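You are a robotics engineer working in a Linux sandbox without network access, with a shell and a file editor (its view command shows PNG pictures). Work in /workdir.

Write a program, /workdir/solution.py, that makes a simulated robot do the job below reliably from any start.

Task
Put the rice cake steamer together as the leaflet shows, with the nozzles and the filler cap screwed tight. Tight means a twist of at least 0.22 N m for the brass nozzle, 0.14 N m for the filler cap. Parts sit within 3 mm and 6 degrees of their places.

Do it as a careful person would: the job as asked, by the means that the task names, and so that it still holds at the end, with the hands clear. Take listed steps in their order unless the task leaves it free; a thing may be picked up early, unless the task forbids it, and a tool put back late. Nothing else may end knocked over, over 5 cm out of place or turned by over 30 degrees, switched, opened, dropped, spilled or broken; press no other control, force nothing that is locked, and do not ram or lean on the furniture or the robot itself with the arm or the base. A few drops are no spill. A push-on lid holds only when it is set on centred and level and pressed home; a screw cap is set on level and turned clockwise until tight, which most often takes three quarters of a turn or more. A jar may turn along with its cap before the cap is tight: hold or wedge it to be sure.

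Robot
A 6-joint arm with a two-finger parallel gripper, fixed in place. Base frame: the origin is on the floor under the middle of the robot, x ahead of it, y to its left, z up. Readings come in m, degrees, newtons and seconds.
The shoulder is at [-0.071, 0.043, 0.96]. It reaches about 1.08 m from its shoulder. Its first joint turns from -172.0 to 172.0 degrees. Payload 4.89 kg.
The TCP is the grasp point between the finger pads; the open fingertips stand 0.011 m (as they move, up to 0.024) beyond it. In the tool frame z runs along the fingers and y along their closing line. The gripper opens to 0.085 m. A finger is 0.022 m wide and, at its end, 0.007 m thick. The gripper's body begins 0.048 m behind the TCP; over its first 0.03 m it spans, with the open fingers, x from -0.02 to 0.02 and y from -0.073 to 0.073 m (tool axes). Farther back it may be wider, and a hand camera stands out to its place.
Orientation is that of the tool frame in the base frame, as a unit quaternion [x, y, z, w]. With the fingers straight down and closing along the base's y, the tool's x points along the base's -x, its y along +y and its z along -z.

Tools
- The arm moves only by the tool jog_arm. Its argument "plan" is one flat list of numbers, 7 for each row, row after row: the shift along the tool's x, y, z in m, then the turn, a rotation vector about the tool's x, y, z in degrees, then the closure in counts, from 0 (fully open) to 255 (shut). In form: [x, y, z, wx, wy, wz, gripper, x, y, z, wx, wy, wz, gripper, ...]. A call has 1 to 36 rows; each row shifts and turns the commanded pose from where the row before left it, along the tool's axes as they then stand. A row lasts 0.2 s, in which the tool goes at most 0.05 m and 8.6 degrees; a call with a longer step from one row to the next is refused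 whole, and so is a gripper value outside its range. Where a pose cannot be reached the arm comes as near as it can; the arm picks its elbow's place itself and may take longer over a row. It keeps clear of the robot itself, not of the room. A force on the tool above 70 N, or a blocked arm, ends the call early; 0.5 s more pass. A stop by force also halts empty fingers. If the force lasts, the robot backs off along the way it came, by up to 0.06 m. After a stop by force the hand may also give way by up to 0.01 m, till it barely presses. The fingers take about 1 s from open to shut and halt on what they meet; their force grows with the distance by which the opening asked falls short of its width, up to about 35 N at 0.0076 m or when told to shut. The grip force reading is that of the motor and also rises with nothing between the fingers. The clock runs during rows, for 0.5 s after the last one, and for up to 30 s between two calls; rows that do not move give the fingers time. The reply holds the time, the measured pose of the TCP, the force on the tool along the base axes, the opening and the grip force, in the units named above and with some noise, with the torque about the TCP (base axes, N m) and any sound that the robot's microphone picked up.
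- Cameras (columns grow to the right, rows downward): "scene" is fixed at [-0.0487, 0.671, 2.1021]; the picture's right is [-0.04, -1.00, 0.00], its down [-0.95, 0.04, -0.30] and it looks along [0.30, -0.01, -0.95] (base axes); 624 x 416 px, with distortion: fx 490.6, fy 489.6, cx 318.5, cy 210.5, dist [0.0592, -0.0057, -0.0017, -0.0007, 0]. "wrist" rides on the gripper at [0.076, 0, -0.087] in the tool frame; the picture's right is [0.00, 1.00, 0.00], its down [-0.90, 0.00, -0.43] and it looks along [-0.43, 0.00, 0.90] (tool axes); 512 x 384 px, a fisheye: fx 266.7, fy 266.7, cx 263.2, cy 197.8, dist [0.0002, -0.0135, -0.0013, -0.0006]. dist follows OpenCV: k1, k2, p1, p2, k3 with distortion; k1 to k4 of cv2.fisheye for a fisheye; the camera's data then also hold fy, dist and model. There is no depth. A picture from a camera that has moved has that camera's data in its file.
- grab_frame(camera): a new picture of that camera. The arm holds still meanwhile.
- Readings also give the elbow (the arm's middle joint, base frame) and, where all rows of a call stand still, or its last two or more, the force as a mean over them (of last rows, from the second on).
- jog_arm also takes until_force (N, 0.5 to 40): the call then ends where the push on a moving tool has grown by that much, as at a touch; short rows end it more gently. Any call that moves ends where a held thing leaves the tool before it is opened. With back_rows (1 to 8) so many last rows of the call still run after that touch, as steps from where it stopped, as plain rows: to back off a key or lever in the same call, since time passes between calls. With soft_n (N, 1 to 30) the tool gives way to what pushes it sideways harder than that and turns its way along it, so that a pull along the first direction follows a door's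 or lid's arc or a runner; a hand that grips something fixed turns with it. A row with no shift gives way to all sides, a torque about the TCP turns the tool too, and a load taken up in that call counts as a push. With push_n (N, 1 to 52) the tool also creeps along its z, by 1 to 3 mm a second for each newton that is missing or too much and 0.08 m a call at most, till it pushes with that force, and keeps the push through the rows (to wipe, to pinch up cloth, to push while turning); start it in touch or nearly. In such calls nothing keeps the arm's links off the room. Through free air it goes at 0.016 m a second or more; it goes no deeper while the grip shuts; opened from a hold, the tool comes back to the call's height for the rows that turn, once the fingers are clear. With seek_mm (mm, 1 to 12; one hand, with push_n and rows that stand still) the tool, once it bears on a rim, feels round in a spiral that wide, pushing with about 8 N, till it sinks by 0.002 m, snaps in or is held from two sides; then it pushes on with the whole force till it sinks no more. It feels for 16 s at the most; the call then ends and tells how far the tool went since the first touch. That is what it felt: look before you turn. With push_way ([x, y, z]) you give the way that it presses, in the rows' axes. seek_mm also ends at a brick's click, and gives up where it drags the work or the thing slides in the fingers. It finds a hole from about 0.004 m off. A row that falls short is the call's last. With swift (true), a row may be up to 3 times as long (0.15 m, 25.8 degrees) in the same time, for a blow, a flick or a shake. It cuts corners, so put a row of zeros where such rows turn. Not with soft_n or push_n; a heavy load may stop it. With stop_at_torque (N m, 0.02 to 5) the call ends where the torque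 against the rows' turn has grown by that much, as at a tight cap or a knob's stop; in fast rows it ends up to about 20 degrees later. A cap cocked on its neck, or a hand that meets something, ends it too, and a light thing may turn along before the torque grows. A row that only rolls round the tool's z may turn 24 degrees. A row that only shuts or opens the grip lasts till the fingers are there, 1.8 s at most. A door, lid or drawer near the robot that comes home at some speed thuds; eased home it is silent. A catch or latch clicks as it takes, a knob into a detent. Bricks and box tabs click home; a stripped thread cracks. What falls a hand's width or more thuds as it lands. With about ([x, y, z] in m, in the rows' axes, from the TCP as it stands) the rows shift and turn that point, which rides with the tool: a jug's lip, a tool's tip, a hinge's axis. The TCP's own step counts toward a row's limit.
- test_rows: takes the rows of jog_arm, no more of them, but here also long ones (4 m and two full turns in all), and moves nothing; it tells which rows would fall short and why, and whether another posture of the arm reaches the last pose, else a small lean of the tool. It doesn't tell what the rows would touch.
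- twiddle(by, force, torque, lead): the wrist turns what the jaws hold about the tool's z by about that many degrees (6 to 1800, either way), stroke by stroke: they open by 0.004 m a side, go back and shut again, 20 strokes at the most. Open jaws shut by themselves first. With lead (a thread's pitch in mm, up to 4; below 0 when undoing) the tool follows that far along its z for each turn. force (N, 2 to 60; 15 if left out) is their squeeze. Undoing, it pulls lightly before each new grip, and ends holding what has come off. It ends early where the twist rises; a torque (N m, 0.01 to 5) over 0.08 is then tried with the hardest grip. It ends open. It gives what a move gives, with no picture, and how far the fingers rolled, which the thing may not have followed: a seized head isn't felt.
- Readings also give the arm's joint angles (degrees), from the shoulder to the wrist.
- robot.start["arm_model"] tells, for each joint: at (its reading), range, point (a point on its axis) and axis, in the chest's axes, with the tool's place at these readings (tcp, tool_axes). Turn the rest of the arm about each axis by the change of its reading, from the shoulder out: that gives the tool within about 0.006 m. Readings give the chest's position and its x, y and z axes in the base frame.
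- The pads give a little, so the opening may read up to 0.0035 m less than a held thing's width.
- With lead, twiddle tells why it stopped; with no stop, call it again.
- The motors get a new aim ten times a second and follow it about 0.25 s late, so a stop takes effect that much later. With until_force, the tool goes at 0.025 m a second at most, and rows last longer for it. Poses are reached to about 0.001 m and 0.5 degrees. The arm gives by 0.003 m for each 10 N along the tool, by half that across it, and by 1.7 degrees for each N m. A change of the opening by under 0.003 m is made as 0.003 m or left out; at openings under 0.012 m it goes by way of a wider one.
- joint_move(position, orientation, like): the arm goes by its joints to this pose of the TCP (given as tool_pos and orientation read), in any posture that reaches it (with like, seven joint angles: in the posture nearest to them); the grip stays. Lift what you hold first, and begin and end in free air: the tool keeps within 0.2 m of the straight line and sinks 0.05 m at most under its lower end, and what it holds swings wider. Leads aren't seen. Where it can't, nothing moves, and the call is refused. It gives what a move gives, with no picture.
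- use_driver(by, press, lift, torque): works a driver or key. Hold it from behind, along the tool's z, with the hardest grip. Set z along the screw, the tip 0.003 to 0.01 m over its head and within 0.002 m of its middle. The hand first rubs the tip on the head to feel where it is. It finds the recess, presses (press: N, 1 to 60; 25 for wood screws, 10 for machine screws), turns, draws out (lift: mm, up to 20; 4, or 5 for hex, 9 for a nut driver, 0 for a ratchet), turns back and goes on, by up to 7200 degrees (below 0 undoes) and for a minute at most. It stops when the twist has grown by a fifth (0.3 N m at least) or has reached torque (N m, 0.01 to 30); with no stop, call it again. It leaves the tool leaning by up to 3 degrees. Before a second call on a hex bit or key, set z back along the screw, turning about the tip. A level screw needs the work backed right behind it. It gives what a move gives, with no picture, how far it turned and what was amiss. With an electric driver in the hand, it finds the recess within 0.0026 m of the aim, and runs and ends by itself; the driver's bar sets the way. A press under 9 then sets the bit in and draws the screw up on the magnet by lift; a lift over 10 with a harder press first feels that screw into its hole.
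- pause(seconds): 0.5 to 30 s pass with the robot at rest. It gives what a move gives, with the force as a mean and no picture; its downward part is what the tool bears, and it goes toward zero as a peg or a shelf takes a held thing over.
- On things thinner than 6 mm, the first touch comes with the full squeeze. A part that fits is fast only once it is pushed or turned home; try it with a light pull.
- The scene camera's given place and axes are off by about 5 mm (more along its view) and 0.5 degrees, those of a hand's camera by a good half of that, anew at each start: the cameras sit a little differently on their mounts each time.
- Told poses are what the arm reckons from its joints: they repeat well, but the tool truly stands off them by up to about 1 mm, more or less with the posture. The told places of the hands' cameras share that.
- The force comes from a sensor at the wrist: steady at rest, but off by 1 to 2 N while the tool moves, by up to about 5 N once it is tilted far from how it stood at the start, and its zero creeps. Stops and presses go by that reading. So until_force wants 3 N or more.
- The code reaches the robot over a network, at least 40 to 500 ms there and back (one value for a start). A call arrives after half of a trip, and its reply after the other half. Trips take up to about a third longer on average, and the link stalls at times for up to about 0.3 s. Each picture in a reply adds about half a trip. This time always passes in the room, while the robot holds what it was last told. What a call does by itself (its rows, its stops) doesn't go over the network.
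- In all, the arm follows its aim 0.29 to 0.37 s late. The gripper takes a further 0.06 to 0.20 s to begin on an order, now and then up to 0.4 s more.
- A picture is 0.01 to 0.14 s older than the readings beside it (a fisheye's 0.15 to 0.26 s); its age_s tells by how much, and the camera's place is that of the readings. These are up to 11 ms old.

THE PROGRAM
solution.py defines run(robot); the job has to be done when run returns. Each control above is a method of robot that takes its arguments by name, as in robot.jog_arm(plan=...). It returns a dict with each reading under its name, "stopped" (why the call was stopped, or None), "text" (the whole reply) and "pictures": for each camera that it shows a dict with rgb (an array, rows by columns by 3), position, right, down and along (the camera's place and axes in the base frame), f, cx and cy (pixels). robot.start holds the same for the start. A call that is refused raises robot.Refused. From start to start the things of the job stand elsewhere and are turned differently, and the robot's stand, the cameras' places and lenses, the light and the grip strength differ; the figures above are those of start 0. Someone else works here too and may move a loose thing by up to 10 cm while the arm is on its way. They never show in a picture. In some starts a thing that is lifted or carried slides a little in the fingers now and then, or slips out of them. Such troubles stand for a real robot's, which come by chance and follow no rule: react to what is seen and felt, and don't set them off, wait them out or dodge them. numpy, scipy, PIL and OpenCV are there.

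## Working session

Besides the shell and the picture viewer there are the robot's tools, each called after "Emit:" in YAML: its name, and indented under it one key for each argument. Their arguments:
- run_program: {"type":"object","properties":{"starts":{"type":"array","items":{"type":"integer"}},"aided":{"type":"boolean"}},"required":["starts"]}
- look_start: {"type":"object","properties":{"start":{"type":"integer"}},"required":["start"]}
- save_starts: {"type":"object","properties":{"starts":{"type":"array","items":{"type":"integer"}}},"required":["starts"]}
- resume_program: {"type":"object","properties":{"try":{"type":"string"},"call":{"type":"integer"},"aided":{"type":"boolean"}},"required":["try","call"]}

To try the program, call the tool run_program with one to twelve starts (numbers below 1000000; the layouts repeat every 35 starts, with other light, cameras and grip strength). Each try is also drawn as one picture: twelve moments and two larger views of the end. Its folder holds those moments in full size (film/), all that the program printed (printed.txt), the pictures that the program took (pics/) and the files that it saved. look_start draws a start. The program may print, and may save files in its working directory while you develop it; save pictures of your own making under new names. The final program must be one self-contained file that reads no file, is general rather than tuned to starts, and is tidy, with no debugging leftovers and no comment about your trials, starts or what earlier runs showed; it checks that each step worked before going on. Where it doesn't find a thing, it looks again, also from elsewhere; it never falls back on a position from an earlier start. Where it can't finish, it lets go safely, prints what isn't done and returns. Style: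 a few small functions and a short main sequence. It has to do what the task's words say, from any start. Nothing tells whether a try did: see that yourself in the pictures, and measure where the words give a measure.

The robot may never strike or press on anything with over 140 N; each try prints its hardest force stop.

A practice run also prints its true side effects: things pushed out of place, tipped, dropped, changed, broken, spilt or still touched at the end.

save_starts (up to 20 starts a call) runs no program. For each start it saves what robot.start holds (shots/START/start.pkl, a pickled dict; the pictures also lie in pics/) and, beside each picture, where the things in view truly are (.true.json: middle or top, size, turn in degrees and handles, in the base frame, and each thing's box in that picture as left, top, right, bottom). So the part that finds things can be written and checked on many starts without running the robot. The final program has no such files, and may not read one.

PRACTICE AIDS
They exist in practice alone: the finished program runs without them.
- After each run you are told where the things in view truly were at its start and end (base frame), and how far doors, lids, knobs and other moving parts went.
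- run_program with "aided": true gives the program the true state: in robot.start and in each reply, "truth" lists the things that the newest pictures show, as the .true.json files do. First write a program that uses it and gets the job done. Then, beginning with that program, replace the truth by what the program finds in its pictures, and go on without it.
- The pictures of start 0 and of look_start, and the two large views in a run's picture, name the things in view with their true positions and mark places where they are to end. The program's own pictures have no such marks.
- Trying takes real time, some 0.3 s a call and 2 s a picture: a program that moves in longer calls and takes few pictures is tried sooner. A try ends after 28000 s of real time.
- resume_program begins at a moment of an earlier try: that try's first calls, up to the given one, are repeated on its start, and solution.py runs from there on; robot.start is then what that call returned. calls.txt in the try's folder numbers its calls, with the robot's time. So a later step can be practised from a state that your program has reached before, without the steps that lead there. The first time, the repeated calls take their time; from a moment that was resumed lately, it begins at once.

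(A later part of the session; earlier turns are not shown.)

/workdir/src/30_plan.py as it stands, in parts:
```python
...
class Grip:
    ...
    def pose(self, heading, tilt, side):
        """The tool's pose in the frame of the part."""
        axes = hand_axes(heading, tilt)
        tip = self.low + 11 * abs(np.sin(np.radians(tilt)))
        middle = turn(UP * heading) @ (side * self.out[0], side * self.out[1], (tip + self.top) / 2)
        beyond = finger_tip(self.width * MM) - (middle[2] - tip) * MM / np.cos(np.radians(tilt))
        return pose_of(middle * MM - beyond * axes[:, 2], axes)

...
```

Emit:
run_program:
  starts: [1,47,15,44,17,8,7,10,0,12,19,6]
  aided: true

```text
start 1: the program ran to its end; ended at 393 s after 162 calls; force stops 0; side effects: none; picture: runs/015_start1/film.png
truly, at the start (base frame, m): steamer boiler middle [0.462, 0.797, 0.788], turned 42.0 degrees; drip dish middle [0.278, 0.977, 0.752], turned -22.0 degrees; bamboo tube middle [0.592, 0.601, 0.799], turned -48.0 degrees; rattan sleeve middle [0.527, 0.544, 0.764], turned -48.0 degrees; bamboo tube middle [0.639, 0.547, 0.799], turned -8.0 degrees; rattan sleeve middle [0.574, 0.49, 0.764], turned -48.0 degrees; bamboo tube middle [0.687, 0.493, 0.799], turned 32.0 degrees; rattan sleeve middle [0.622, 0.436, 0.764], turned -48.0 degrees; push stick middle [0.736, 0.566, 0.813], turned -48.0 degrees; brass nozzle middle [0.135, 0.94, 0.76], turned -47.0 degrees; brass nozzle middle [0.183, 0.889, 0.76], turned -47.0 degrees; brass nozzle middle [0.23, 0.837, 0.76], turned -47.0 degrees; filler cap middle [0.67, 0.641, 0.755], turned -48.0 degrees
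truly, at the end (base frame, m): steamer boiler middle [0.462, 0.797, 0.788], turned 42.0 degrees; drip dish middle [0.462, 0.796, 0.826], turned -78.0 degrees; bamboo tube middle [0.298, 0.92, 0.799], turned 52.0 degrees; bamboo tube middle [0.64, 0.548, 0.799], turned -10.0 degrees; rattan sleeve middle [0.572, 0.488, 0.764], turned -47.0 degrees; bamboo tube middle [0.623, 0.519, 0.763], turned 60.0 degrees; rattan sleeve middle [0.622, 0.436, 0.764], turned -48.0 degrees; push stick middle [0.362, 0.808, 0.827], turned 11.0 degrees; brass nozzle middle [0.135, 0.94, 0.76], turned -47.0 degrees; brass nozzle middle [0.183, 0.889, 0.76], turned -47.0 degrees; brass nozzle middle [0.23, 0.837, 0.76], turned -47.0 degrees; filler cap middle [0.67, 0.641, 0.755], turned -48.0 degrees; drip dish tray middle [0.249, 0.95, 0.747], turned -47.0 degrees; leaflet middle [0.608, 1.07, 0.873], turned -41.0 degrees; bamboo tube tray middle [0.636, 0.544, 0.752], turned -48.0 degrees
0.1 -0.1 -0. ] lean 0.1 err [-0.6  1.1 -0.8] tilt 0 [v39]
NOTE stick ok
                                                                                                                                                                                                                                                                                                                                                                                                                                                                                                                                                                                                                                                                                                                                                                                                                                                                                                                                                                                                                                                                                                                                                                                                                                                                                                                                                                                          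                                                                                                                                                                                                                                                                                                                                                                                                                                                                                                                                                                                                                                                                                                                                                                                          
twists left 11 real 1162
t=81 the arm was stopped (stopped in row 6: the held thing left the tool; t
t=119 the arm was stopped (stopped in row 4: the held thing left the tool; t
dish ok
topple tube toward 133
tube ok
topple stick toward -81
t=287 the arm was stopped (stopped in row 5: the held thing left the tool; t
stick ok

start 47: the program ran to its end; ended at 395 s after 158 calls; force stops 0; side effects: none; picture: runs/015_start47/film.png
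truly, at the start (base frame, m): steamer boiler middle [0.551, 0.674, 0.788], turned 27.0 degrees; drip dish middle [0.394, 0.902, 0.752], turned -20.0 degrees; bamboo tube middle [0.716, 0.507, 0.799], turned -45.0 degrees; rattan sleeve middle [0.655, 0.446, 0.764], turned -45.0 degrees; bamboo tube middle [0.776, 0.483, 0.799], turned 113.0 degrees; rattan sleeve middle [0.706, 0.395, 0.764], turned -45.0 degrees; bamboo tube middle [0.818, 0.405, 0.799], turned 35.0 degrees; rattan sleeve middle [0.756, 0.344, 0.764], turned -45.0 degrees; push stick middle [0.862, 0.481, 0.813], turned -45.0 degrees; brass nozzle middle [0.252, 0.86, 0.76], turned -45.0 degrees; brass nozzle middle [0.296, 0.791, 0.76], turned 142.0 degrees; brass nozzle middle [0.35, 0.761, 0.76], turned -45.0 degrees; filler cap middle [0.792, 0.552, 0.755], turned -45.0 degrees
truly, at the end (base frame, m): steamer boiler middle [0.551, 0.674, 0.788], turned 27.0 degrees; drip dish middle [0.552, 0.671, 0.826], turned -94.0 degrees; bamboo tube middle [0.717, 0.503, 0.799], turned -50.0 degrees; rattan sleeve middle [0.655, 0.446, 0.764], turned -45.0 degrees; bamboo tube middle [0.774, 0.461, 0.799], turned 114.0 degrees; rattan sleeve middle [0.703, 0.396, 0.764], turned -45.0 degrees; bamboo tube middle [0.793, 0.382, 0.799], turned -96.0 degrees; rattan sleeve middle [0.395, 0.863, 0.764], turned 15.0 degrees; push stick middle [0.458, 0.711, 0.827], turned 152.0 degrees; brass nozzle middle [0.252, 0.86, 0.76], turned -45.0 degrees; brass nozzle middle [0.296, 0.792, 0.76], turned 142.0 degrees; brass nozzle middle [0.35, 0.761, 0.76], turned -45.0 degrees; filler cap middle [0.792, 0.552, 0.755], turned -45.0 degrees; drip dish tray middle [0.365, 0.874, 0.747], turned -45.0 degrees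; leaflet middle [0.791, 0.904, 0.873], turned -40.0 degrees; bamboo tube tray middle [0.764, 0.453, 0.752], turned -45.0 degrees
 w=13.7 sq=22
    boiler boiler q 0.90 moved [ 0.3  0.  -0. ] turn [ 0.   0.  -0.1] lean 0.0  [v38]
    check stick q 0.96 moved [ 0.2  0.6 -0.3] turn [ 0.   0.1 -0. ] lean 0.1 err [ 0.2  0.9 -0.4] tilt 0 [v39]
NOTE stick ok
                                                                                                                                                                                                                                                                                                                                                                                                                                                                                                                                                                                                                                                                                                                                                                                                                                                                                                                                                                                                                                                                                                                                                                                                                                                                                                                                                                                                                                                                                                                                                                                                                                                                                                                                                                                                                                                                                                                                                                                                                                                                                                                             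                                                       
twists left 11 real 1162
dish ok
topple tube toward -145
tube ok
topple stick toward 88
t=296 the arm was stopped (stopped in row 4: the held thing left the tool; t
stick ok

start 15: the program ran to its end; ended at 552 s after 200 calls; force stops 1, the hardest at 70 N; side effects: none; picture: runs/015_start15/film.png
truly, at the start (base frame, m): steamer boiler middle [0.426, 0.686, 0.788], turned -163.0 degrees; drip dish middle [0.243, 0.904, 0.752], turned -18.0 degrees; bamboo tube middle [0.55, 0.495, 0.799], turned -43.0 degrees; rattan sleeve middle [0.491, 0.431, 0.764], turned -43.0 degrees; bamboo tube middle [0.603, 0.445, 0.799], turned -3.0 degrees; rattan sleeve middle [0.548, 0.396, 0.764], turned 66.0 degrees; bamboo tube middle [0.655, 0.396, 0.799], turned 37.0 degrees; rattan sleeve middle [0.595, 0.333, 0.764], turned -43.0 degrees; push stick middle [0.697, 0.473, 0.813], turned -43.0 degrees; brass nozzle middle [0.103, 0.856, 0.76], turned -43.0 degrees; brass nozzle middle [0.155, 0.809, 0.76], turned -43.0 degrees; brass nozzle middle [0.206, 0.761, 0.76], turned -43.0 degrees; filler cap middle [0.624, 0.541, 0.755], turned -43.0 degrees
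truly, at the end (base frame, m): steamer boiler middle [0.426, 0.686, 0.788], turned -163.0 degrees; drip dish middle [0.426, 0.688, 0.826], turned -42.0 degrees; bamboo tube middle [0.549, 0.49, 0.799], turned -35.0 degrees; rattan sleeve middle [0.491, 0.431, 0.764], turned -43.0 degrees; bamboo tube middle [0.219, 0.894, 0.763], turned 55.0 degrees; rattan sleeve middle [0.548, 0.396, 0.764], turned 66.0 degrees; bamboo tube middle [0.655, 0.396, 0.799], turned 37.0 degrees; rattan sleeve middle [0.595, 0.333, 0.764], turned -43.0 degrees; push stick middle [0.51, 0.633, 0.827], turned 101.0 degrees; brass nozzle middle [0.103, 0.856, 0.76], turned -43.0 degrees; brass nozzle middle [0.155, 0.809, 0.76], turned -43.0 degrees; brass nozzle middle [0.206, 0.761, 0.76], turned -43.0 degrees; filler cap middle [0.619, 0.549, 0.755], turned -40.0 degrees; bamboo tube tray middle [0.599, 0.442, 0.752], turned -43.0 degrees; leaflet middle [0.568, 0.958, 0.873], turned -51.0 degrees; drip dish tray middle [0.216, 0.875, 0.747], turned -43.0 degrees
tick q 0.94 moved [-1.3 -0.  -0.6] turn [-0.   0.1  0. ] lean 0.1 err [-0.1  0.4 -1. ] tilt 0 [v53]
NOTE stick ok
                                                                                                                                                                                                                                                                                                                                                                                                                                                                                                                                                                                                                                                                                                                                                                                                                                                                                                                                                                                                                                                                                                                                                                                                                                                                       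                                                                                                                                                                                                                                                                                                                                                                                                                                                                                                                                                                                                                                                                                                                                                                                                                                                                                                             
twists left 11 real 1592
dish ok
topple tube toward 2
t=198 the arm was stopped (stopped in row 5: the held thing left the tool; t
tube ok
topple stick toward 51
t=312 the part is not in the fingers
t=404 the arm was stopped (stopped in row 1: the force on the tool passed it
stick ok

start 44: the program ran to its end; ended at 518 s after 192 calls; force stops 0; side effects: none; picture: runs/015_start44/film.png
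truly, at the start (base frame, m): steamer boiler middle [0.452, 0.707, 0.788], turned 75.0 degrees; drip dish middle [0.25, 0.944, 0.752], turned -8.0 degrees; bamboo tube middle [0.602, 0.544, 0.799], turned -41.0 degrees; rattan sleeve middle [0.546, 0.478, 0.764], turned -41.0 degrees; bamboo tube middle [0.657, 0.497, 0.799], turned -1.0 degrees; rattan sleeve middle [0.6, 0.431, 0.764], turned -41.0 degrees; bamboo tube middle [0.712, 0.45, 0.799], turned 39.0 degrees; rattan sleeve middle [0.655, 0.384, 0.764], turned -41.0 degrees; push stick middle [0.75, 0.529, 0.813], turned -41.0 degrees; brass nozzle middle [0.12, 0.874, 0.76], turned -33.0 degrees; brass nozzle middle [0.16, 0.817, 0.76], turned 11.0 degrees; brass nozzle middle [0.237, 0.797, 0.76], turned -33.0 degrees; filler cap middle [0.675, 0.594, 0.755], turned -41.0 degrees
truly, at the end (base frame, m): steamer boiler middle [0.452, 0.707, 0.788], turned 75.0 degrees; drip dish middle [0.454, 0.707, 0.826], turned -45.0 degrees; bamboo tube middle [0.602, 0.544, 0.799], turned -41.0 degrees; rattan sleeve middle [0.546, 0.478, 0.764], turned -41.0 degrees; bamboo tube middle [0.222, 0.899, 0.799], turned -39.0 degrees; rattan sleeve middle [0.6, 0.431, 0.764], turned -41.0 degrees; bamboo tube middle [0.712, 0.45, 0.799], turned 39.0 degrees; rattan sleeve middle [0.655, 0.384, 0.764], turned -41.0 degrees; push stick middle [0.707, 0.575, 0.754], turned 22.0 degrees; brass nozzle middle [0.12, 0.874, 0.76], turned -33.0 degrees; brass nozzle middle [0.16, 0.817, 0.76], turned 11.0 degrees; brass nozzle middle [0.237, 0.797, 0.76], turned -33.0 degrees; filler cap middle [0.664, 0.503, 0.755], turned 44.0 degrees; bamboo tube tray middle [0.654, 0.494, 0.752], turned -41.0 degrees; leaflet middle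 [0.727, 0.906, 0.873], turned -47.0 degrees
', [0.16, 0.817, 0.76], 0), ('brass nozzle', [0.237, 0.797, 0.76], 0), ('filler cap', [0.664, 0.503, 0.755], 0)]
Not done: nozzle, cap, tube, sleeve, stick
                                                                                                                                                                                                                                                                                                                                                                                                                                                                                                                                                                                                                                                                                                                                                                                                                                                                                                                                                                                                                                                                                                                                                                                                                                                                                                                                                                                                                                                                                                                                                                                                                                                                                                                                                                                                                                                                                                                                                                                                                                                                                                                                                                                    
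twists left 11 real 1365
dish ok
topple tube toward -77
tube ok
topple stick toward 79
t=211 the part is not in the fingers
t=251 the part is not in the fingers
t=295 the part is not in the fingers
t=387 something is in the way of the fingers

start 17: the program ran to its end; ended at 406 s after 157 calls; force stops 0; side effects: none; picture: runs/015_start17/film.png
truly, at the start (base frame, m): steamer boiler middle [0.495, 0.769, 0.788], turned -39.0 degrees; drip dish middle [0.268, 0.939, 0.752], turned -16.0 degrees; bamboo tube middle [0.61, 0.549, 0.799], turned -45.0 degrees; rattan sleeve middle [0.548, 0.488, 0.764], turned -45.0 degrees; bamboo tube middle [0.661, 0.498, 0.799], turned -5.0 degrees; rattan sleeve middle [0.599, 0.437, 0.764], turned -45.0 degrees; bamboo tube middle [0.686, 0.423, 0.799], turned -16.0 degrees; rattan sleeve middle [0.628, 0.362, 0.764], turned -98.0 degrees; push stick middle [0.756, 0.523, 0.813], turned -45.0 degrees; brass nozzle middle [0.13, 0.886, 0.76], turned -41.0 degrees; brass nozzle middle [0.159, 0.824, 0.76], turned 14.0 degrees; brass nozzle middle [0.236, 0.795, 0.76], turned -41.0 degrees; filler cap middle [0.685, 0.594, 0.755], turned -45.0 degrees; drip dish tray middle [0.242, 0.909, 0.747], turned -41.0 degrees
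truly, at the end (base frame, m): steamer boiler middle [0.495, 0.769, 0.788], turned -39.0 degrees; drip dish middle [0.494, 0.767, 0.826], turned -39.0 degrees; bamboo tube middle [0.254, 0.881, 0.763], turned 120.0 degrees; rattan sleeve middle [0.548, 0.488, 0.764], turned -45.0 degrees; bamboo tube middle [0.219, 0.974, 0.763], turned 30.0 degrees; rattan sleeve middle [0.599, 0.437, 0.764], turned -45.0 degrees; bamboo tube middle [0.645, 0.52, 0.799], turned -18.0 degrees; rattan sleeve middle [0.628, 0.362, 0.764], turned -98.0 degrees; push stick middle [0.491, 0.869, 0.827], turned -37.0 degrees; brass nozzle middle [0.13, 0.886, 0.76], turned -41.0 degrees; brass nozzle middle [0.159, 0.824, 0.76], turned 14.0 degrees; brass nozzle middle [0.236, 0.795, 0.76], turned -41.0 degrees; filler cap middle [0.661, 0.613, 0.755], turned -50.0 degrees; leaflet middle [0.773, 0.847, 0.873], turned -47.0 degrees; drip dish tray middle [0.242, 0.909, 0.747], turned -41.0 degrees; bamboo tube tray middle [0.657, 0.495, 0.752], turned -45.0 degrees
88.8] F=[ 1.1 -0.3  0.1] T=[0.16 0.16 0.07] w=14.1 sq=22
    boiler boiler q 0.84 moved [-0. -0.  0.] turn [0.  0.  0.1] lean 0.0  [v40]
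    check stick q 0.93 moved [ 0.9  1.9 -0.9] turn [-0.1 -0.1  0. ] lean 0.1 err [ 1.3  0.3 -1.4] tilt 0 [v41]
NOTE stick ok
                                                                                                                                                                                                                                                                                                                                                                                                                                                                                                                                                                                                                                                                                                                                                                                                                                                                                                                                                                                                                                                                                                                                                                                                                                                                                                                                                                                                                                                                                                                                                                                                                                                                                                                                                                                                                                                                                                                                                                                                                                                                                                                                                                                    
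twists left 11 real 1208
dish ok
topple tube toward -64
t=189 the tube is no longer where it was
tube ok
topple stick toward 99
stick ok

start 8: the program ran to its end; ended at 501 s after 187 calls; force stops 0; side effects: none; picture: runs/015_start8/film.png
truly, at the start (base frame, m): steamer boiler middle [0.448, 0.614, 0.788], turned -37.0 degrees; drip dish middle [0.24, 0.82, 0.752], turned -20.0 degrees; bamboo tube middle [0.575, 0.436, 0.799], turned -45.0 degrees; rattan sleeve middle [0.513, 0.375, 0.764], turned -45.0 degrees; bamboo tube middle [0.641, 0.402, 0.799], turned -113.0 degrees; rattan sleeve middle [0.564, 0.324, 0.764], turned -45.0 degrees; bamboo tube middle [0.677, 0.334, 0.799], turned 35.0 degrees; rattan sleeve middle [0.615, 0.273, 0.764], turned -45.0 degrees; push stick middle [0.721, 0.41, 0.813], turned -45.0 degrees; brass nozzle middle [0.099, 0.778, 0.76], turned -45.0 degrees; brass nozzle middle [0.115, 0.721, 0.76], turned 35.0 degrees; brass nozzle middle [0.198, 0.679, 0.76], turned -45.0 degrees; filler cap middle [0.651, 0.481, 0.755], turned -45.0 degrees; bamboo tube tray middle [0.622, 0.382, 0.752], turned -45.0 degrees
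truly, at the end (base frame, m): steamer boiler middle [0.448, 0.614, 0.788], turned -37.0 degrees; drip dish middle [0.446, 0.613, 0.826], turned -37.0 degrees; bamboo tube middle [0.565, 0.444, 0.799], turned -60.0 degrees; rattan sleeve middle [0.485, 0.365, 0.764], turned -51.0 degrees; bamboo tube middle [0.592, 0.391, 0.799], turned -86.0 degrees; rattan sleeve middle [0.241, 0.782, 0.764], turned -45.0 degrees; bamboo tube middle [0.552, 0.331, 0.799], turned 36.0 degrees; rattan sleeve middle [0.615, 0.273, 0.764], turned -45.0 degrees; push stick middle [0.443, 0.714, 0.827], turned 18.0 degrees; brass nozzle middle [0.099, 0.778, 0.76], turned -45.0 degrees; brass nozzle middle [0.115, 0.721, 0.76], turned 35.0 degrees; brass nozzle middle [0.198, 0.679, 0.76], turned -45.0 degrees; filler cap middle [0.651, 0.481, 0.755], turned -45.0 degrees; leaflet middle [0.722, 0.736, 0.873], turned -34.0 degrees; drip dish tray middle [0.212, 0.792, 0.747], turned -45.0 degrees; bamboo tube tray middle [0.622, 0.382, 0.752], turned -45.0 degrees
.1] lean 0.0  [v53]
    check stick q 0.92 moved [ 0.2 -0.1 -0.8] turn [-0.1  0.1  0. ] lean 0.2 err [-0.4  0.1 -0.7] tilt 0 [v54]
NOTE stick ok
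                                                                                                                                                                                                                                                                                                                                                                                                                                                                                                                                                                                                                                                                                                                                                                                                                                                                                                                                                                                                                                                                                                                                                                                                                                                                                                                                                                                                                                                                                                                                                                                                                                                                                                                                                                                                                                                                                                                                                                                                                                                                                                                                                                                    
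twists left 11 real 1457
dish ok
topple tube toward 142
t=145 the tube is no longer where it was
t=221 the tube is no longer where it was
t=261 the tube is no longer where it was
tube ok
topple stick toward -111
t=397 the stick is no longer where it was

start 7: the program ran to its end; ended at 424 s after 163 calls; force stops 0; side effects: none; picture: runs/015_start7/film.png
truly, at the start (base frame, m): steamer boiler middle [0.648, 0.637, 0.788], turned -151.0 degrees; drip dish middle [0.422, 0.841, 0.752], turned -22.0 degrees; bamboo tube middle [0.751, 0.472, 0.799], turned -45.0 degrees; rattan sleeve middle [0.69, 0.41, 0.764], turned -45.0 degrees; bamboo tube middle [0.787, 0.414, 0.799], turned -124.0 degrees; rattan sleeve middle [0.741, 0.36, 0.764], turned -45.0 degrees; bamboo tube middle [0.817, 0.334, 0.799], turned -150.0 degrees; rattan sleeve middle [0.765, 0.292, 0.764], turned -162.0 degrees; push stick middle [0.898, 0.446, 0.813], turned -45.0 degrees; brass nozzle middle [0.28, 0.802, 0.76], turned -47.0 degrees; brass nozzle middle [0.328, 0.752, 0.76], turned -47.0 degrees; brass nozzle middle [0.376, 0.701, 0.76], turned -47.0 degrees; filler cap middle [0.827, 0.517, 0.755], turned -45.0 degrees
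truly, at the end (base frame, m): steamer boiler middle [0.648, 0.637, 0.788], turned -151.0 degrees; drip dish middle [0.646, 0.639, 0.826], turned -31.0 degrees; bamboo tube middle [0.828, 0.37, 0.799], turned -45.0 degrees; rattan sleeve middle [0.69, 0.41, 0.764], turned -45.0 degrees; bamboo tube middle [0.788, 0.415, 0.799], turned -124.0 degrees; rattan sleeve middle [0.724, 0.36, 0.764], turned -40.0 degrees; bamboo tube middle [0.448, 0.801, 0.799], turned 54.0 degrees; push stick middle [0.741, 0.603, 0.827], turned -129.0 degrees; brass nozzle middle [0.28, 0.802, 0.76], turned -47.0 degrees; brass nozzle middle [0.328, 0.752, 0.76], turned -47.0 degrees; brass nozzle middle [0.376, 0.701, 0.76], turned -47.0 degrees; filler cap middle [0.827, 0.517, 0.755], turned -45.0 degrees; leaflet middle [0.862, 0.795, 0.873], turned -44.0 degrees; bamboo tube tray middle [0.799, 0.418, 0.752], turned -45.0 degrees
.1 sq=25
    boiler boiler q 0.86 moved [ 0.1 -0.4  0. ] turn [ 0.   0.  -0.1] lean 0.0  [v44]
    check stick q 0.98 moved [ 0.6  0.9 -1.4] turn [-0.1 -0.2  0. ] lean 0.3 err [-0.5  1.2 -1.9] tilt 0 [v45]
NOTE stick ok
                                                                                                                                                                                                                                                                                                                                                                                                                                                                                                                                                                                                                                                                                                                                                                                                                                                                                                                                                                                                                                                                                                                                                                                                                                                                                                 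                                                                                                                                                                                                                                                                                                                                                                                                                                                                                                                                                                                                                                                                                                                                                                                                                                                                                   
twists left 11 real 1247
dish ok
topple tube toward 140
t=216 the tube is no longer where it was
t=249 the tube is no longer where it was
tube ok
topple stick toward 156
stick ok

start 10: the program ran to its end; ended at 383 s after 151 calls; force stops 0; side effects: none; picture: runs/015_start10/film.png
truly, at the start (base frame, m): steamer boiler middle [0.533, 0.689, 0.788], turned -39.0 degrees; drip dish middle [0.36, 0.955, 0.752], turned -13.0 degrees; bamboo tube middle [0.688, 0.556, 0.799], turned -46.0 degrees; rattan sleeve middle [0.626, 0.495, 0.764], turned -46.0 degrees; bamboo tube middle [0.738, 0.504, 0.799], turned -6.0 degrees; rattan sleeve middle [0.676, 0.443, 0.764], turned -46.0 degrees; bamboo tube middle [0.788, 0.453, 0.799], turned 34.0 degrees; rattan sleeve middle [0.726, 0.392, 0.764], turned -46.0 degrees; push stick middle [0.834, 0.528, 0.813], turned -46.0 degrees; brass nozzle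 middle [0.224, 0.896, 0.76], turned -38.0 degrees; brass nozzle middle [0.279, 0.853, 0.76], turned -38.0 degrees; brass nozzle middle [0.334, 0.81, 0.76], turned -38.0 degrees; filler cap middle [0.764, 0.599, 0.755], turned -46.0 degrees
truly, at the end (base frame, m): steamer boiler middle [0.533, 0.689, 0.788], turned -39.0 degrees; drip dish middle [0.53, 0.688, 0.826], turned -39.0 degrees; bamboo tube middle [0.625, 0.49, 0.799], turned 54.0 degrees; rattan sleeve middle [0.368, 0.91, 0.764], turned 38.0 degrees; bamboo tube middle [0.736, 0.502, 0.799], turned -4.0 degrees; rattan sleeve middle [0.788, 0.449, 0.804], turned 14.0 degrees; bamboo tube middle [0.788, 0.45, 0.799], turned 34.0 degrees; rattan sleeve middle [0.726, 0.392, 0.764], turned -46.0 degrees; push stick middle [0.529, 0.789, 0.827], turned 24.0 degrees; brass nozzle middle [0.224, 0.896, 0.76], turned -38.0 degrees; brass nozzle middle [0.279, 0.853, 0.76], turned -38.0 degrees; brass nozzle middle [0.334, 0.81, 0.76], turned -38.0 degrees; filler cap middle [0.764, 0.6, 0.755], turned -45.0 degrees; leaflet middle [0.804, 0.855, 0.873], turned -34.0 degrees; drip dish tray middle [0.335, 0.924, 0.747], turned -38.0 degrees; bamboo tube tray middle [0.734, 0.501, 0.752], turned -46.0 degrees
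, short by -1.4 t=380.3 p=[526.7 784.2 890.7] F=[ 0.2  1.3 -0.1] T=[ 0.03 -0.1   0.  ] w=13.6 sq=42
    boiler boiler q 0.82 moved [0.7 0.2 0. ] turn [0.  0.  0.5] lean 0.0  [v35]
    check stick q 0.89 moved [ 0.3  1.4 -0.6] turn [-0. -0.  0.] lean 0.0 err [ 1.4  1.3 -1.1] tilt 0 [v36]
NOTE stick ok
                                                                                                                                                                                                                                                                                                                                                                                                                                                                                                                                                                                                                                                                                                                                                                                                                                                                                                                                                                                                                                                                                                                                                                                                                                                                                                                                                                                                                                                                                                                                                                                                                                                                                                                                                                                                                                                                                                                                                                                                                                                                                                                                                                                  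  
twists left 11 real 1245
dish ok
topple tube toward -167
tube ok
topple stick toward 76
stick ok

start 0: the program ran to its end; ended at 259 s after 112 calls; force stops 0; side effects: none; picture: runs/015_start0/film.png
truly, at the start (base frame, m): steamer boiler middle [0.463, 0.773, 0.788], turned -26.0 degrees; drip dish middle [0.248, 0.969, 0.752], turned -16.0 degrees; bamboo tube middle [0.575, 0.575, 0.799], turned -47.0 degrees; rattan sleeve middle [0.511, 0.515, 0.764], turned -47.0 degrees; bamboo tube middle [0.624, 0.522, 0.799], turned -7.0 degrees; rattan sleeve middle [0.56, 0.463, 0.764], turned -47.0 degrees; bamboo tube middle [0.673, 0.469, 0.799], turned 33.0 degrees; rattan sleeve middle [0.602, 0.415, 0.764], turned 51.0 degrees; push stick middle [0.72, 0.543, 0.813], turned -47.0 degrees; brass nozzle middle [0.11, 0.917, 0.76], turned -41.0 degrees; brass nozzle middle [0.163, 0.871, 0.76], turned -41.0 degrees; brass nozzle middle [0.215, 0.825, 0.76], turned -41.0 degrees; filler cap middle [0.652, 0.617, 0.755], turned -47.0 degrees
truly, at the end (base frame, m): steamer boiler middle [0.463, 0.773, 0.788], turned -26.0 degrees; drip dish middle [0.462, 0.771, 0.826], turned -26.0 degrees; bamboo tube middle [0.577, 0.566, 0.799], turned -46.0 degrees; bamboo tube middle [0.624, 0.522, 0.799], turned -7.0 degrees; rattan sleeve middle [0.56, 0.463, 0.764], turned -47.0 degrees; bamboo tube middle [0.724, 0.42, 0.766], turned 48.0 degrees; rattan sleeve middle [0.602, 0.415, 0.764], turned 51.0 degrees; push stick middle [0.436, 0.87, 0.827], turned -157.0 degrees; brass nozzle middle [0.11, 0.917, 0.76], turned -41.0 degrees; brass nozzle middle [0.163, 0.871, 0.76], turned -41.0 degrees; brass nozzle middle [0.215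, 0.825, 0.76], turned -41.0 degrees; filler cap middle [0.652, 0.617, 0.755], turned -47.0 degrees; leaflet middle [0.597, 1.004, 0.873], turned -44.0 degrees; drip dish tray middle [0.222, 0.939, 0.747], turned -41.0 degrees; bamboo tube tray middle [0.62, 0.519, 0.752], turned -47.0 degrees
 by 0.5 t=256.1 p=[434.9 868.1 890.8] F=[-0.4  0.7  0.7] T=[-0.05 -0.08 -0.06] w=14.1 sq=35
    boiler boiler q 0.94 moved [ 0.2  0.  -0. ] turn [ 0.   0.  -0.1] lean 0.0  [v25]
    check stick q 0.98 moved [ 0.6  0.7 -1.3] turn [-0.1 -0.1 -0. ] lean 0.1 err [ 1.9  1.  -1. ] tilt 0 [v26]
NOTE stick ok
                                                                                                                                                                                                                                                                                                                                                                                                                                                                                                                                                                                                                                                                                                                                                                                                                                                                                                                                                                                                                                                                                                                                                                                                                                                                                                                                                                                                                                                                                                                                                                                                                                                                                                                                                                                                                                                                          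                                                                                                                                                                                                                                                                                                          
twists left 11 real 800
dish ok
topple tube toward -68
tube ok
topple stick toward 102
stick ok

start 12: the program ran to its end; ended at 343 s after 126 calls; force stops 0; side effects: none; picture: runs/015_start12/film.png
truly, at the start (base frame, m): steamer boiler middle [0.551, 0.674, 0.788], turned 27.0 degrees; drip dish middle [0.394, 0.902, 0.752], turned -20.0 degrees; bamboo tube middle [0.716, 0.507, 0.799], turned -45.0 degrees; rattan sleeve middle [0.655, 0.445, 0.764], turned -45.0 degrees; bamboo tube middle [0.776, 0.483, 0.799], turned 113.0 degrees; rattan sleeve middle [0.706, 0.395, 0.764], turned -45.0 degrees; bamboo tube middle [0.818, 0.405, 0.799], turned 35.0 degrees; rattan sleeve middle [0.757, 0.344, 0.764], turned -45.0 degrees; push stick middle [0.863, 0.481, 0.813], turned -45.0 degrees; brass nozzle middle [0.253, 0.86, 0.76], turned -45.0 degrees; brass nozzle middle [0.297, 0.791, 0.76], turned 142.0 degrees; brass nozzle middle [0.351, 0.761, 0.76], turned -45.0 degrees; filler cap middle [0.792, 0.552, 0.755], turned -45.0 degrees
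truly, at the end (base frame, m): steamer boiler middle [0.551, 0.674, 0.788], turned 27.0 degrees; drip dish middle [0.552, 0.672, 0.826], turned -93.0 degrees; bamboo tube middle [0.334, 0.842, 0.799], turned -45.0 degrees; bamboo tube middle [0.415, 0.841, 0.799], turned 53.0 degrees; rattan sleeve middle [0.706, 0.395, 0.764], turned -45.0 degrees; bamboo tube middle [0.834, 0.338, 0.768], turned -3.0 degrees; rattan sleeve middle [0.757, 0.344, 0.764], turned -45.0 degrees; push stick middle [0.459, 0.712, 0.827], turned -126.0 degrees; brass nozzle middle [0.253, 0.86, 0.76], turned -45.0 degrees; brass nozzle middle [0.297, 0.791, 0.76], turned 142.0 degrees; brass nozzle middle [0.351, 0.761, 0.76], turned -45.0 degrees; filler cap middle [0.795, 0.555, 0.755], turned -47.0 degrees; drip dish tray middle [0.366, 0.874, 0.747], turned -45.0 degrees; leaflet middle [0.792, 0.903, 0.873], turned -40.0 degrees; bamboo tube tray middle [0.764, 0.453, 0.752], turned -45.0 degrees
rt by 0.5 t=338.5 p=[459.  711.7 890.1] F=[-0.7 -0.7  0.8] T=[ 0.11 -0.11  0.01] w=13.7 sq=34
    boiler boiler q 0.88 moved [ 0.5 -0.  -0. ] turn [0.  0.  0.2] lean 0.0  [v28]
    check stick q 0.96 moved [ 0.1  0.1 -1.3] turn [-0.2 -0.   0. ] lean 0.2 err [-0.8 -0.4 -1.8] tilt 0 [v29]
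NOTE stick ok
                                                                                                                                                                                                                                                                                                                                                                                                                                                                                                                                                                                                                                                                                                                                                                                                                                                                                                                                                                                                                                                                                                                                                                                                                                                                                                                                                                                                                                                                                                                                                                                                                                                                                                                                                                                                                                                                                                                                                                                                                                                                                                                                                                                    
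twists left 11 real 1048
dish ok
topple tube toward -83
tube ok
topple stick toward 105
stick ok

start 19: the program ran to its end; ended at 366 s after 144 calls; force stops 0; side effects: none; picture: runs/015_start19/film.png
truly, at the start (base frame, m): steamer boiler middle [0.464, 0.659, 0.788], turned 65.0 degrees; drip dish middle [0.228, 0.901, 0.752], turned 7.0 degrees; bamboo tube middle [0.6, 0.459, 0.799], turned -50.0 degrees; rattan sleeve middle [0.534, 0.403, 0.764], turned -50.0 degrees; bamboo tube middle [0.647, 0.404, 0.799], turned -10.0 degrees; rattan sleeve middle [0.581, 0.348, 0.764], turned -50.0 degrees; bamboo tube middle [0.694, 0.35, 0.799], turned 30.0 degrees; rattan sleeve middle [0.627, 0.293, 0.764], turned -50.0 degrees; push stick middle [0.744, 0.421, 0.813], turned -50.0 degrees; brass nozzle middle [0.121, 0.799, 0.76], turned -18.0 degrees; brass nozzle middle [0.188, 0.777, 0.76], turned -18.0 degrees; brass nozzle middle [0.254, 0.755, 0.76], turned -18.0 degrees; filler cap middle [0.679, 0.498, 0.755], turned -50.0 degrees; drip dish tray middle [0.216, 0.863, 0.747], turned -18.0 degrees
truly, at the end (base frame, m): steamer boiler middle [0.464, 0.659, 0.788], turned 65.0 degrees; drip dish middle [0.467, 0.658, 0.826], turned -55.0 degrees; bamboo tube middle [0.612, 0.453, 0.799], turned -45.0 degrees; bamboo tube middle [0.244, 0.877, 0.799], turned -123.0 degrees; rattan sleeve middle [0.581, 0.348, 0.764], turned -50.0 degrees; bamboo tube middle [0.694, 0.35, 0.799], turned 30.0 degrees; rattan sleeve middle [0.627, 0.293, 0.764], turned -50.0 degrees; push stick middle [0.367, 0.631, 0.827], turned -65.0 degrees; brass nozzle middle [0.121, 0.799, 0.76], turned -18.0 degrees; brass nozzle middle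 [0.188, 0.777, 0.76], turned -18.0 degrees; brass nozzle middle [0.254, 0.755, 0.76], turned -18.0 degrees; filler cap middle [0.681, 0.498, 0.755], turned -49.0 degrees; drip dish tray middle [0.216, 0.863, 0.747], turned -18.0 degrees; bamboo tube tray middle [0.643, 0.401, 0.752], turned -50.0 degrees; leaflet middle [0.777, 0.779, 0.873], turned -48.0 degrees
0.02] w=14.0 sq=23
    boiler boiler q 0.87 moved [-0.2  0.1 -0. ] turn [0.  0.  0.1] lean 0.0  [v35]
    check stick q 0.92 moved [-0.8  0.6 -1. ] turn [-0.  -0.2 -0. ] lean 0.2 err [-0.1  0.8 -1.3] tilt 0 [v36]
NOTE stick ok
                                                                                                                                                                                                                                                                                                                                                                                                                                                                                                                                                                                                                                                                                                                                                                                                                                                                                                                                                                                                                                                                                                                                                                                                                                                                                                                                                                                                                                                                                                                                                                                                                                                                                                                                                                                                                                                                              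                                                                                                                                                                                                                                                                                                      
twists left 11 real 1071
dish ok
topple tube toward 49
tube ok
topple stick toward 47
t=266 the arm was stopped (stopped in row 4: the held thing left the tool; t
stick ok

start 6: the program ran to its end; ended at 495 s after 185 calls; force stops 0; side effects: none; picture: runs/015_start6/film.png
truly, at the start (base frame, m): steamer boiler middle [0.508, 0.68, 0.788], turned 75.0 degrees; drip dish middle [0.324, 0.911, 0.752], turned -16.0 degrees; bamboo tube middle [0.638, 0.494, 0.799], turned -51.0 degrees; rattan sleeve middle [0.571, 0.439, 0.764], turned -51.0 degrees; bamboo tube middle [0.684, 0.438, 0.799], turned -11.0 degrees; rattan sleeve middle [0.616, 0.383, 0.764], turned -51.0 degrees; bamboo tube middle [0.739, 0.395, 0.799], turned -74.0 degrees; rattan sleeve middle [0.662, 0.327, 0.764], turned -51.0 degrees; push stick middle [0.781, 0.453, 0.813], turned -51.0 degrees; brass nozzle middle [0.186, 0.86, 0.76], turned -41.0 degrees; brass nozzle middle [0.238, 0.814, 0.76], turned -41.0 degrees; brass nozzle middle [0.291, 0.767, 0.76], turned -41.0 degrees; filler cap middle [0.718, 0.53, 0.755], turned -51.0 degrees
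truly, at the end (base frame, m): steamer boiler middle [0.508, 0.68, 0.788], turned 75.0 degrees; drip dish middle [0.51, 0.68, 0.826], turned -44.0 degrees; bamboo tube middle [0.63, 0.466, 0.799], turned -51.0 degrees; rattan sleeve middle [0.571, 0.439, 0.764], turned -51.0 degrees; bamboo tube middle [0.689, 0.386, 0.799], turned -12.0 degrees; rattan sleeve middle [0.617, 0.383, 0.764], turned -51.0 degrees; bamboo tube middle [0.347, 0.87, 0.799], turned 68.0 degrees; rattan sleeve middle [0.662, 0.328, 0.764], turned -51.0 degrees; push stick middle [0.417, 0.635, 0.827], turned 22.0 degrees; brass nozzle middle [0.186, 0.86, 0.76], turned -41.0 degrees; brass nozzle middle [0.238, 0.814, 0.76], turned -41.0 degrees; brass nozzle middle [0.291, 0.767, 0.76], turned -41.0 degrees; filler cap middle [0.719, 0.531, 0.755], turned -51.0 degrees; drip dish tray middle [0.298, 0.881, 0.747], turned -41.0 degrees; bamboo tube tray middle [0.681, 0.436, 0.752], turned -51.0 degrees; leaflet middle [0.74, 0.908, 0.873], turned -45.0 degrees
.01 0.04] w=14.1 sq=27
    boiler boiler q 0.84 moved [0.4 0.3 0. ] turn [0.  0.  0.1] lean 0.0  [v45]
    check stick q 0.94 moved [ 0.  -0.  -0.9] turn [-0.2 -0.3  0. ] lean 0.4 err [ 1.9  1.5 -1. ] tilt 0 [v46]
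NOTE stick ok
                                                                                                                                                                                                                                                                                                                                                                                                                                                                                                                                                                                                                                                                                                                                                                                                                                                                                                                                                                                                                                                                                                                                                                                                                                                                                                                                                                                                                                                                                                                                                                                                                                                                                                                                                                                                                                                                                                                                                                                                                                                                                                                                                                                    
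twists left 11 real 1371
dish ok
topple tube toward -130
tube ok
topple stick toward 88
t=341 the part is not in the fingers
t=381 the part is not in the fingers
stick ok
```

```bash
cd /workdir; cat > dev/lg2.sh <<'E'
#!/bin/bash
# usage: lg2.sh run from-pattern to-pattern width
sed -n "/$2/,/$3/p" runs/$1/printed.txt | grep -v "truth\|^boiler\|^   off\|stopped in row.*: the force on the tool changed" | sed 's/; the commanded pose.*//; s/ turn \[[^]]*\]//; s/ T=\[[^]]*\]//; s/ no([0-9,]*)//g; s/ ca([0-9,]*)//g; s/  */ /g' | cut -c1-${4:-150}
E
chmod +x dev/lg2.sh; for s in 1 47 15 8 17 7; do echo "-- $s"; grep "held dish\|touched\|^Trouble" runs/015_start$s/printed.txt | head -4 | cut -c1-130; done; echo; dev/lg2.sh 015_start10 "topple tube" "tube ok"; echo; dev/lg2.sh 015_start17 "topple tube" "tube ok"
```

```text
-- 1
Trouble: the arm was stopped (stopped in row 6: the held thing left the tool; the commanded pose is now the measured one)
Trouble: the arm was stopped (stopped in row 4: the held thing left the tool; the commanded pose is now the measured one)
   0.98/0.98/0.98/ held dish q 0.98 moved [-0.7  0.3 -2.8] turn [-0.7  1.4  0.4] lean 1.9 err [ 0.2 -0.2 -1.2] tilt 2 [v13]
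   0.97/0.98/0.97/ held dish q 0.97 moved [-0.  -0.5 -0.1] turn [-0.2  0.  -0.1] lean 0.4 err [ 0.4 -0.5 -1.1] tilt 1 [v15]
-- 47
   0.95/0.96/0.94/ held dish q 0.95 moved [-0.6 -1.  -2.4] turn [ 0.3  1.3 -0.5] lean 1.3 err [ 0.4 -1.1 -0.4] tilt 2 [v5]
   0.97/0.98/0.98/ held dish q 0.97 moved [-0.   0.2  0. ] turn [-0.2  0.1  0.2] lean 0.2 err [ 0.8 -0.8 -0.3] tilt 0 [v7]
Trouble: the arm was stopped (stopped in row 4: the held thing left the tool; the commanded pose is now the measured one)
-- 15
   0.97/0.98/0.99/ held dish q 0.97 moved [-1.5  0.7 -2.6] turn [-1.   1.2  0.8] lean 1.6 err [-0.3  0.4 -0.8] tilt 2 [v5]
   0.97/0.97/0.96/ held dish q 0.97 moved [-0.3 -0.2 -0.9] turn [-0.   0.5  0.1] lean 0.6 err [-0.3  0.2 -1.2] tilt 0 [v7]
Trouble: the arm was stopped (stopped in row 5: the held thing left the tool; the commanded pose is now the measured one)
Trouble: the part is not in the fingers
-- 8
   0.99/0.98/0.97/ held dish q 0.99 moved [ 0.1 -0.5 -2. ] turn [-1.   0.8 -0.3] lean 1.1 err [ 1.3 -0.5  0.2] tilt 1 [v5]
   1.00/0.99/0.99/ held dish q 1.00 moved [-0.  -0.1  0. ] turn [-0.1  0.  -0.1] lean 0.2 err [ 1.1 -0.3 -0.1] tilt 0 [v7]
Trouble: the tube is no longer where it was
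Trouble: the tube is no longer where it was
-- 17
   0.97/0.97/0.97/ held dish q 0.97 moved [ 0.8 -1.  -2. ] turn [-1.1  0.7 -0.9] lean 1.4 err [ 2.4 -1.  -0.1] tilt 2 [v5]
   0.98/0.98/0.98/ held dish q 0.98 moved [-0.2  0.2 -0.2] turn [-0.2  0.1 -0. ] lean 0.6 err [ 2.  -1.2  0.5] tilt 1 [v7]
Trouble: the tube is no longer where it was
-- 7
   0.98/0.99/0.99/ held dish q 0.98 moved [-0.4 -0.3 -2. ] turn [-0.8  1.  -0. ] lean 1.3 err [-1.2  1.2  0.1] tilt 2 [v5]
   0.96/0.97/0.97/ held dish q 0.96 moved [-0.  -0.1 -0.4] turn [-0.2  0.3  0. ] lean 0.5 err [-1.2  0.4  0.2] tilt 1 [v7]
Trouble: the tube is no longer where it was
Trouble: the tube is no longer where it was

NOTE topple tube toward -167
 loose tu(790,452) tu(740,503) tu(684,544 L94) sl(728,391) sl(680,434) sl(620,496) st(835,527)
plan sleeve (620,496) cost 8.7 tilt -16 pick slack 209 roll 55 place slack 30 roll -17
 pick sleeve q 0.96 moved [-0.7 0. 0.1] lean 0.0 err [ 1.4 0.1 -0.5] tilt 0 [v13]
 shut t=143.6 p=[616.8 497.4 785.5] F=[-0.8 0.1 3.2] w=44.4 sq=41
 0.93/0.96/0.96/ held sleeve q 0.93 moved [-0.5 0.1 0.3] lean 0.5 err [ 1.1 -0.6 -0. ] tilt 0 [v14]
 put down [0.3685 0.911 0.7435] lean 0 off 0.5 t=155.1 p=[368. 908.1 785.6] F=[-1. 0.3 -0.1] w=43.9 sq=40
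 loose tu(740,503) tu(689,541 L94) tu(689,541 L94) sl(728,391) sl(681,433) sl(369,911) st(835,527)
plan sleeve (681,433) cost 5.0 tilt 4 pick slack 170 roll 83 place slack 55 roll 22
 pick sleeve q 0.99 moved [-0.5 0.4 0. ] lean 0.0 err [ 1.3 -0.6 -0.5] tilt 0 [v16]
 shut t=183.8 p=[680.5 432.5 783.1] F=[0.2 0. 0. ] w=42.8 sq=41
 0.96/0.94/0.96/ held sleeve q 0.96 moved [-0.1 0.3 0.1] lean 0.3 err [ 0.9 -0.7 -0.8] tilt 0 [v17]
 put down [0.7857 0.4495 0.7435] lean 0 off 36.9 t=192.0 p=[787. 449.1 819.9] F=[-0.1 0.4 0.2] w=42.8 sq=40
 loose tu(689,541 L95) tu(740,503) sl(728,391) sl(369,911) sl(786,449) st(835,527)
plan tube (689,541) cost 1.0 tilt -45 pick slack 326 roll 143 place slack 56 roll 130
 pick tube q 0.99 moved [-0.7 0.5 -3.4] lean 94.8 err [ 0.8 0.1 -2.1] tilt 92 [v19]
 askew tube q 0.99 moved [-0.6 0.3 -3.7] lean 94.1 err [ 0.9 -0.1 -1.8] tilt 92 [v20]
 shut t=219.0 p=[642.8 446.7 770.3] F=[-1.7 0.3 0.2] w=32.9 sq=42
 0.96/0.96/1.00/ held tube q 0.96 moved [ 0.4 0.3 -1.1] lean 93.4 err [ 0.9 0.4 -1.8] tilt 92 [v21]
 put down [0.6257 0.4895 0.7435] lean 0 off 0.5 t=229.8 p=[613.4 493.3 848.9] F=[-1.3 -1.6 0.8] w=32.9 sq=42
 loose tu(739,503) tu(625,488) sl(728,391) sl(369,911) sl(786,449) st(835,527)
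plan tube (625,488) cost 0.1 tilt 0 pick slack 169 roll 80 place slack 91 roll 82
 pick tube q 0.95 moved [-0.4 0.3 -0. ] lean 0.0 err [ 1. -0.5 -0.6] tilt 0 [v23]
 shut t=256.0 p=[625. 488.1 847. ] F=[-0.2 -0.2 -0.2] w=32.9 sq=43
 put down [0.6257 0.4895 0.7435] lean 0 off 0.1 t=263.1 p=[625.7 489. 847.1] F=[ 0.2 -0.1 0.6] w=32.9 sq=42
NOTE tube ok
topple tube toward -167
tube ok

NOTE topple tube toward -64
 loose tu(687,423) tu(662,496) tu(622,552 L95) sl(600,437) sl(628,363) sl(549,488) st(757,521)
plan tube (662,496) cost 3.7 tilt -8 pick slack 141 roll -93 place slack 36 roll -30
 pick tube q 0.94 moved [0.1 0.3 0. ] lean 0.0 err [ 0.7 -0.4 -0.5] tilt 0 [v13]
 shut t=145.8 p=[662.3 495.8 847.2] F=[0.2 0.2 0. ] w=33.6 sq=21
 0.51/0.88/0.90/ held tube q 0.88 moved [0.6 0.8 0.2] lean 0.4 err [ 1. -0.1 -0.5] tilt 1 [v14]
 put down [0.2542 0.898 0.7435] lean 0 off 0.1 t=158.6 p=[252.8 896.5 847. ] F=[0.2 0.1 0.5] w=33.6 sq=22
 loose tu(687,423) tu(254,898) tu(622,552 L95) sl(599,437) sl(549,488) sl(628,363) st(757,521)
 loose tu(687,423) tu(623,554 L96) tu(623,554 L95) sl(549,488) sl(629,363) sl(600,437) st(757,522)
plan tube (623,554) cost 21.1 tilt -90 pick slack 79 roll 42 place slack 38 roll -143
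 pick tube q 0.00 moved [0. 0. 0.] lean 95.6 err [ 2.4 -0.3 3.7] tilt 92 [v17]
 askew tube q 0.00 moved [0. 0. 0.] lean 95.6 err [ 2.4 -0.3 3.7] tilt 92 [v18]
Trouble: the tube is no longer where it was
 TROUBLE call 77 t=189.1 p=[693.4 538.1 821.3] F=[ 0.2 0. -0.4] w=50.0 sq=0
 loose tu(622,553 L94) tu(687,423) sl(549,488) sl(600,437) sl(628,362) st(757,522)
plan tube (622,553) cost 16.7 tilt -90 pick slack 84 roll 43 place slack 38 roll -143
 pick tube q 0.84 moved [-0.2 0.2 -1.1] lean 94.4 err [ 0.8 -0.6 1.9] tilt 92 [v22]
 askew tube q 0.94 moved [-0.3 0.6 -2.2] lean 93.2 err [ 0.7 -0.6 1.9] tilt 92 [v23]
 shut t=229.5 p=[692.5 538.3 774.2] F=[-0.1 0.3 0.1] w=32.9 sq=22
 0.55/0.76/0.75/ held tube q 0.76 moved [-0.4 0.8 -2.2] lean 92.6 err [ 0.9 -0.5 1.2] tilt 92 [v24]
 put down [0.3006 0.9076 0.7605] lean 90 off 9.3 t=243.5 p=[238.5 869.1 781.7] F=[-0.3 0.5 0.8] w=32.9 sq=22
 loose tu(300,908 L90) tu(687,423) sl(600,437) sl(628,362) sl(549,488) st(757,522)
 loose tu(686,423) tu(300,908 L90) sl(549,488) sl(599,437) sl(628,363) st(757,522)
plan tube (686,423) cost 0.1 tilt 0 pick slack 161 roll 74 place slack 48 roll 77
 pick tube q 0.92 moved [ 0.3 -0.2 0. ] lean 0.0 err [ 0.4 -0.4 -0.5] tilt 0 [v27]
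 shut t=284.6 p=[686.4 422.6 845.9] F=[0. 0. 0.5] w=34.0 sq=22
 put down [0.6473 0.5211 0.7435] lean 0 off 0.0 t=292.1 p=[646.8 521.2 845.9] F=[0. 0.2 0.4] w=34.0 sq=22
NOTE tube ok
topple tube toward -64
t=189 the tube is no longer where it was
tube ok
```

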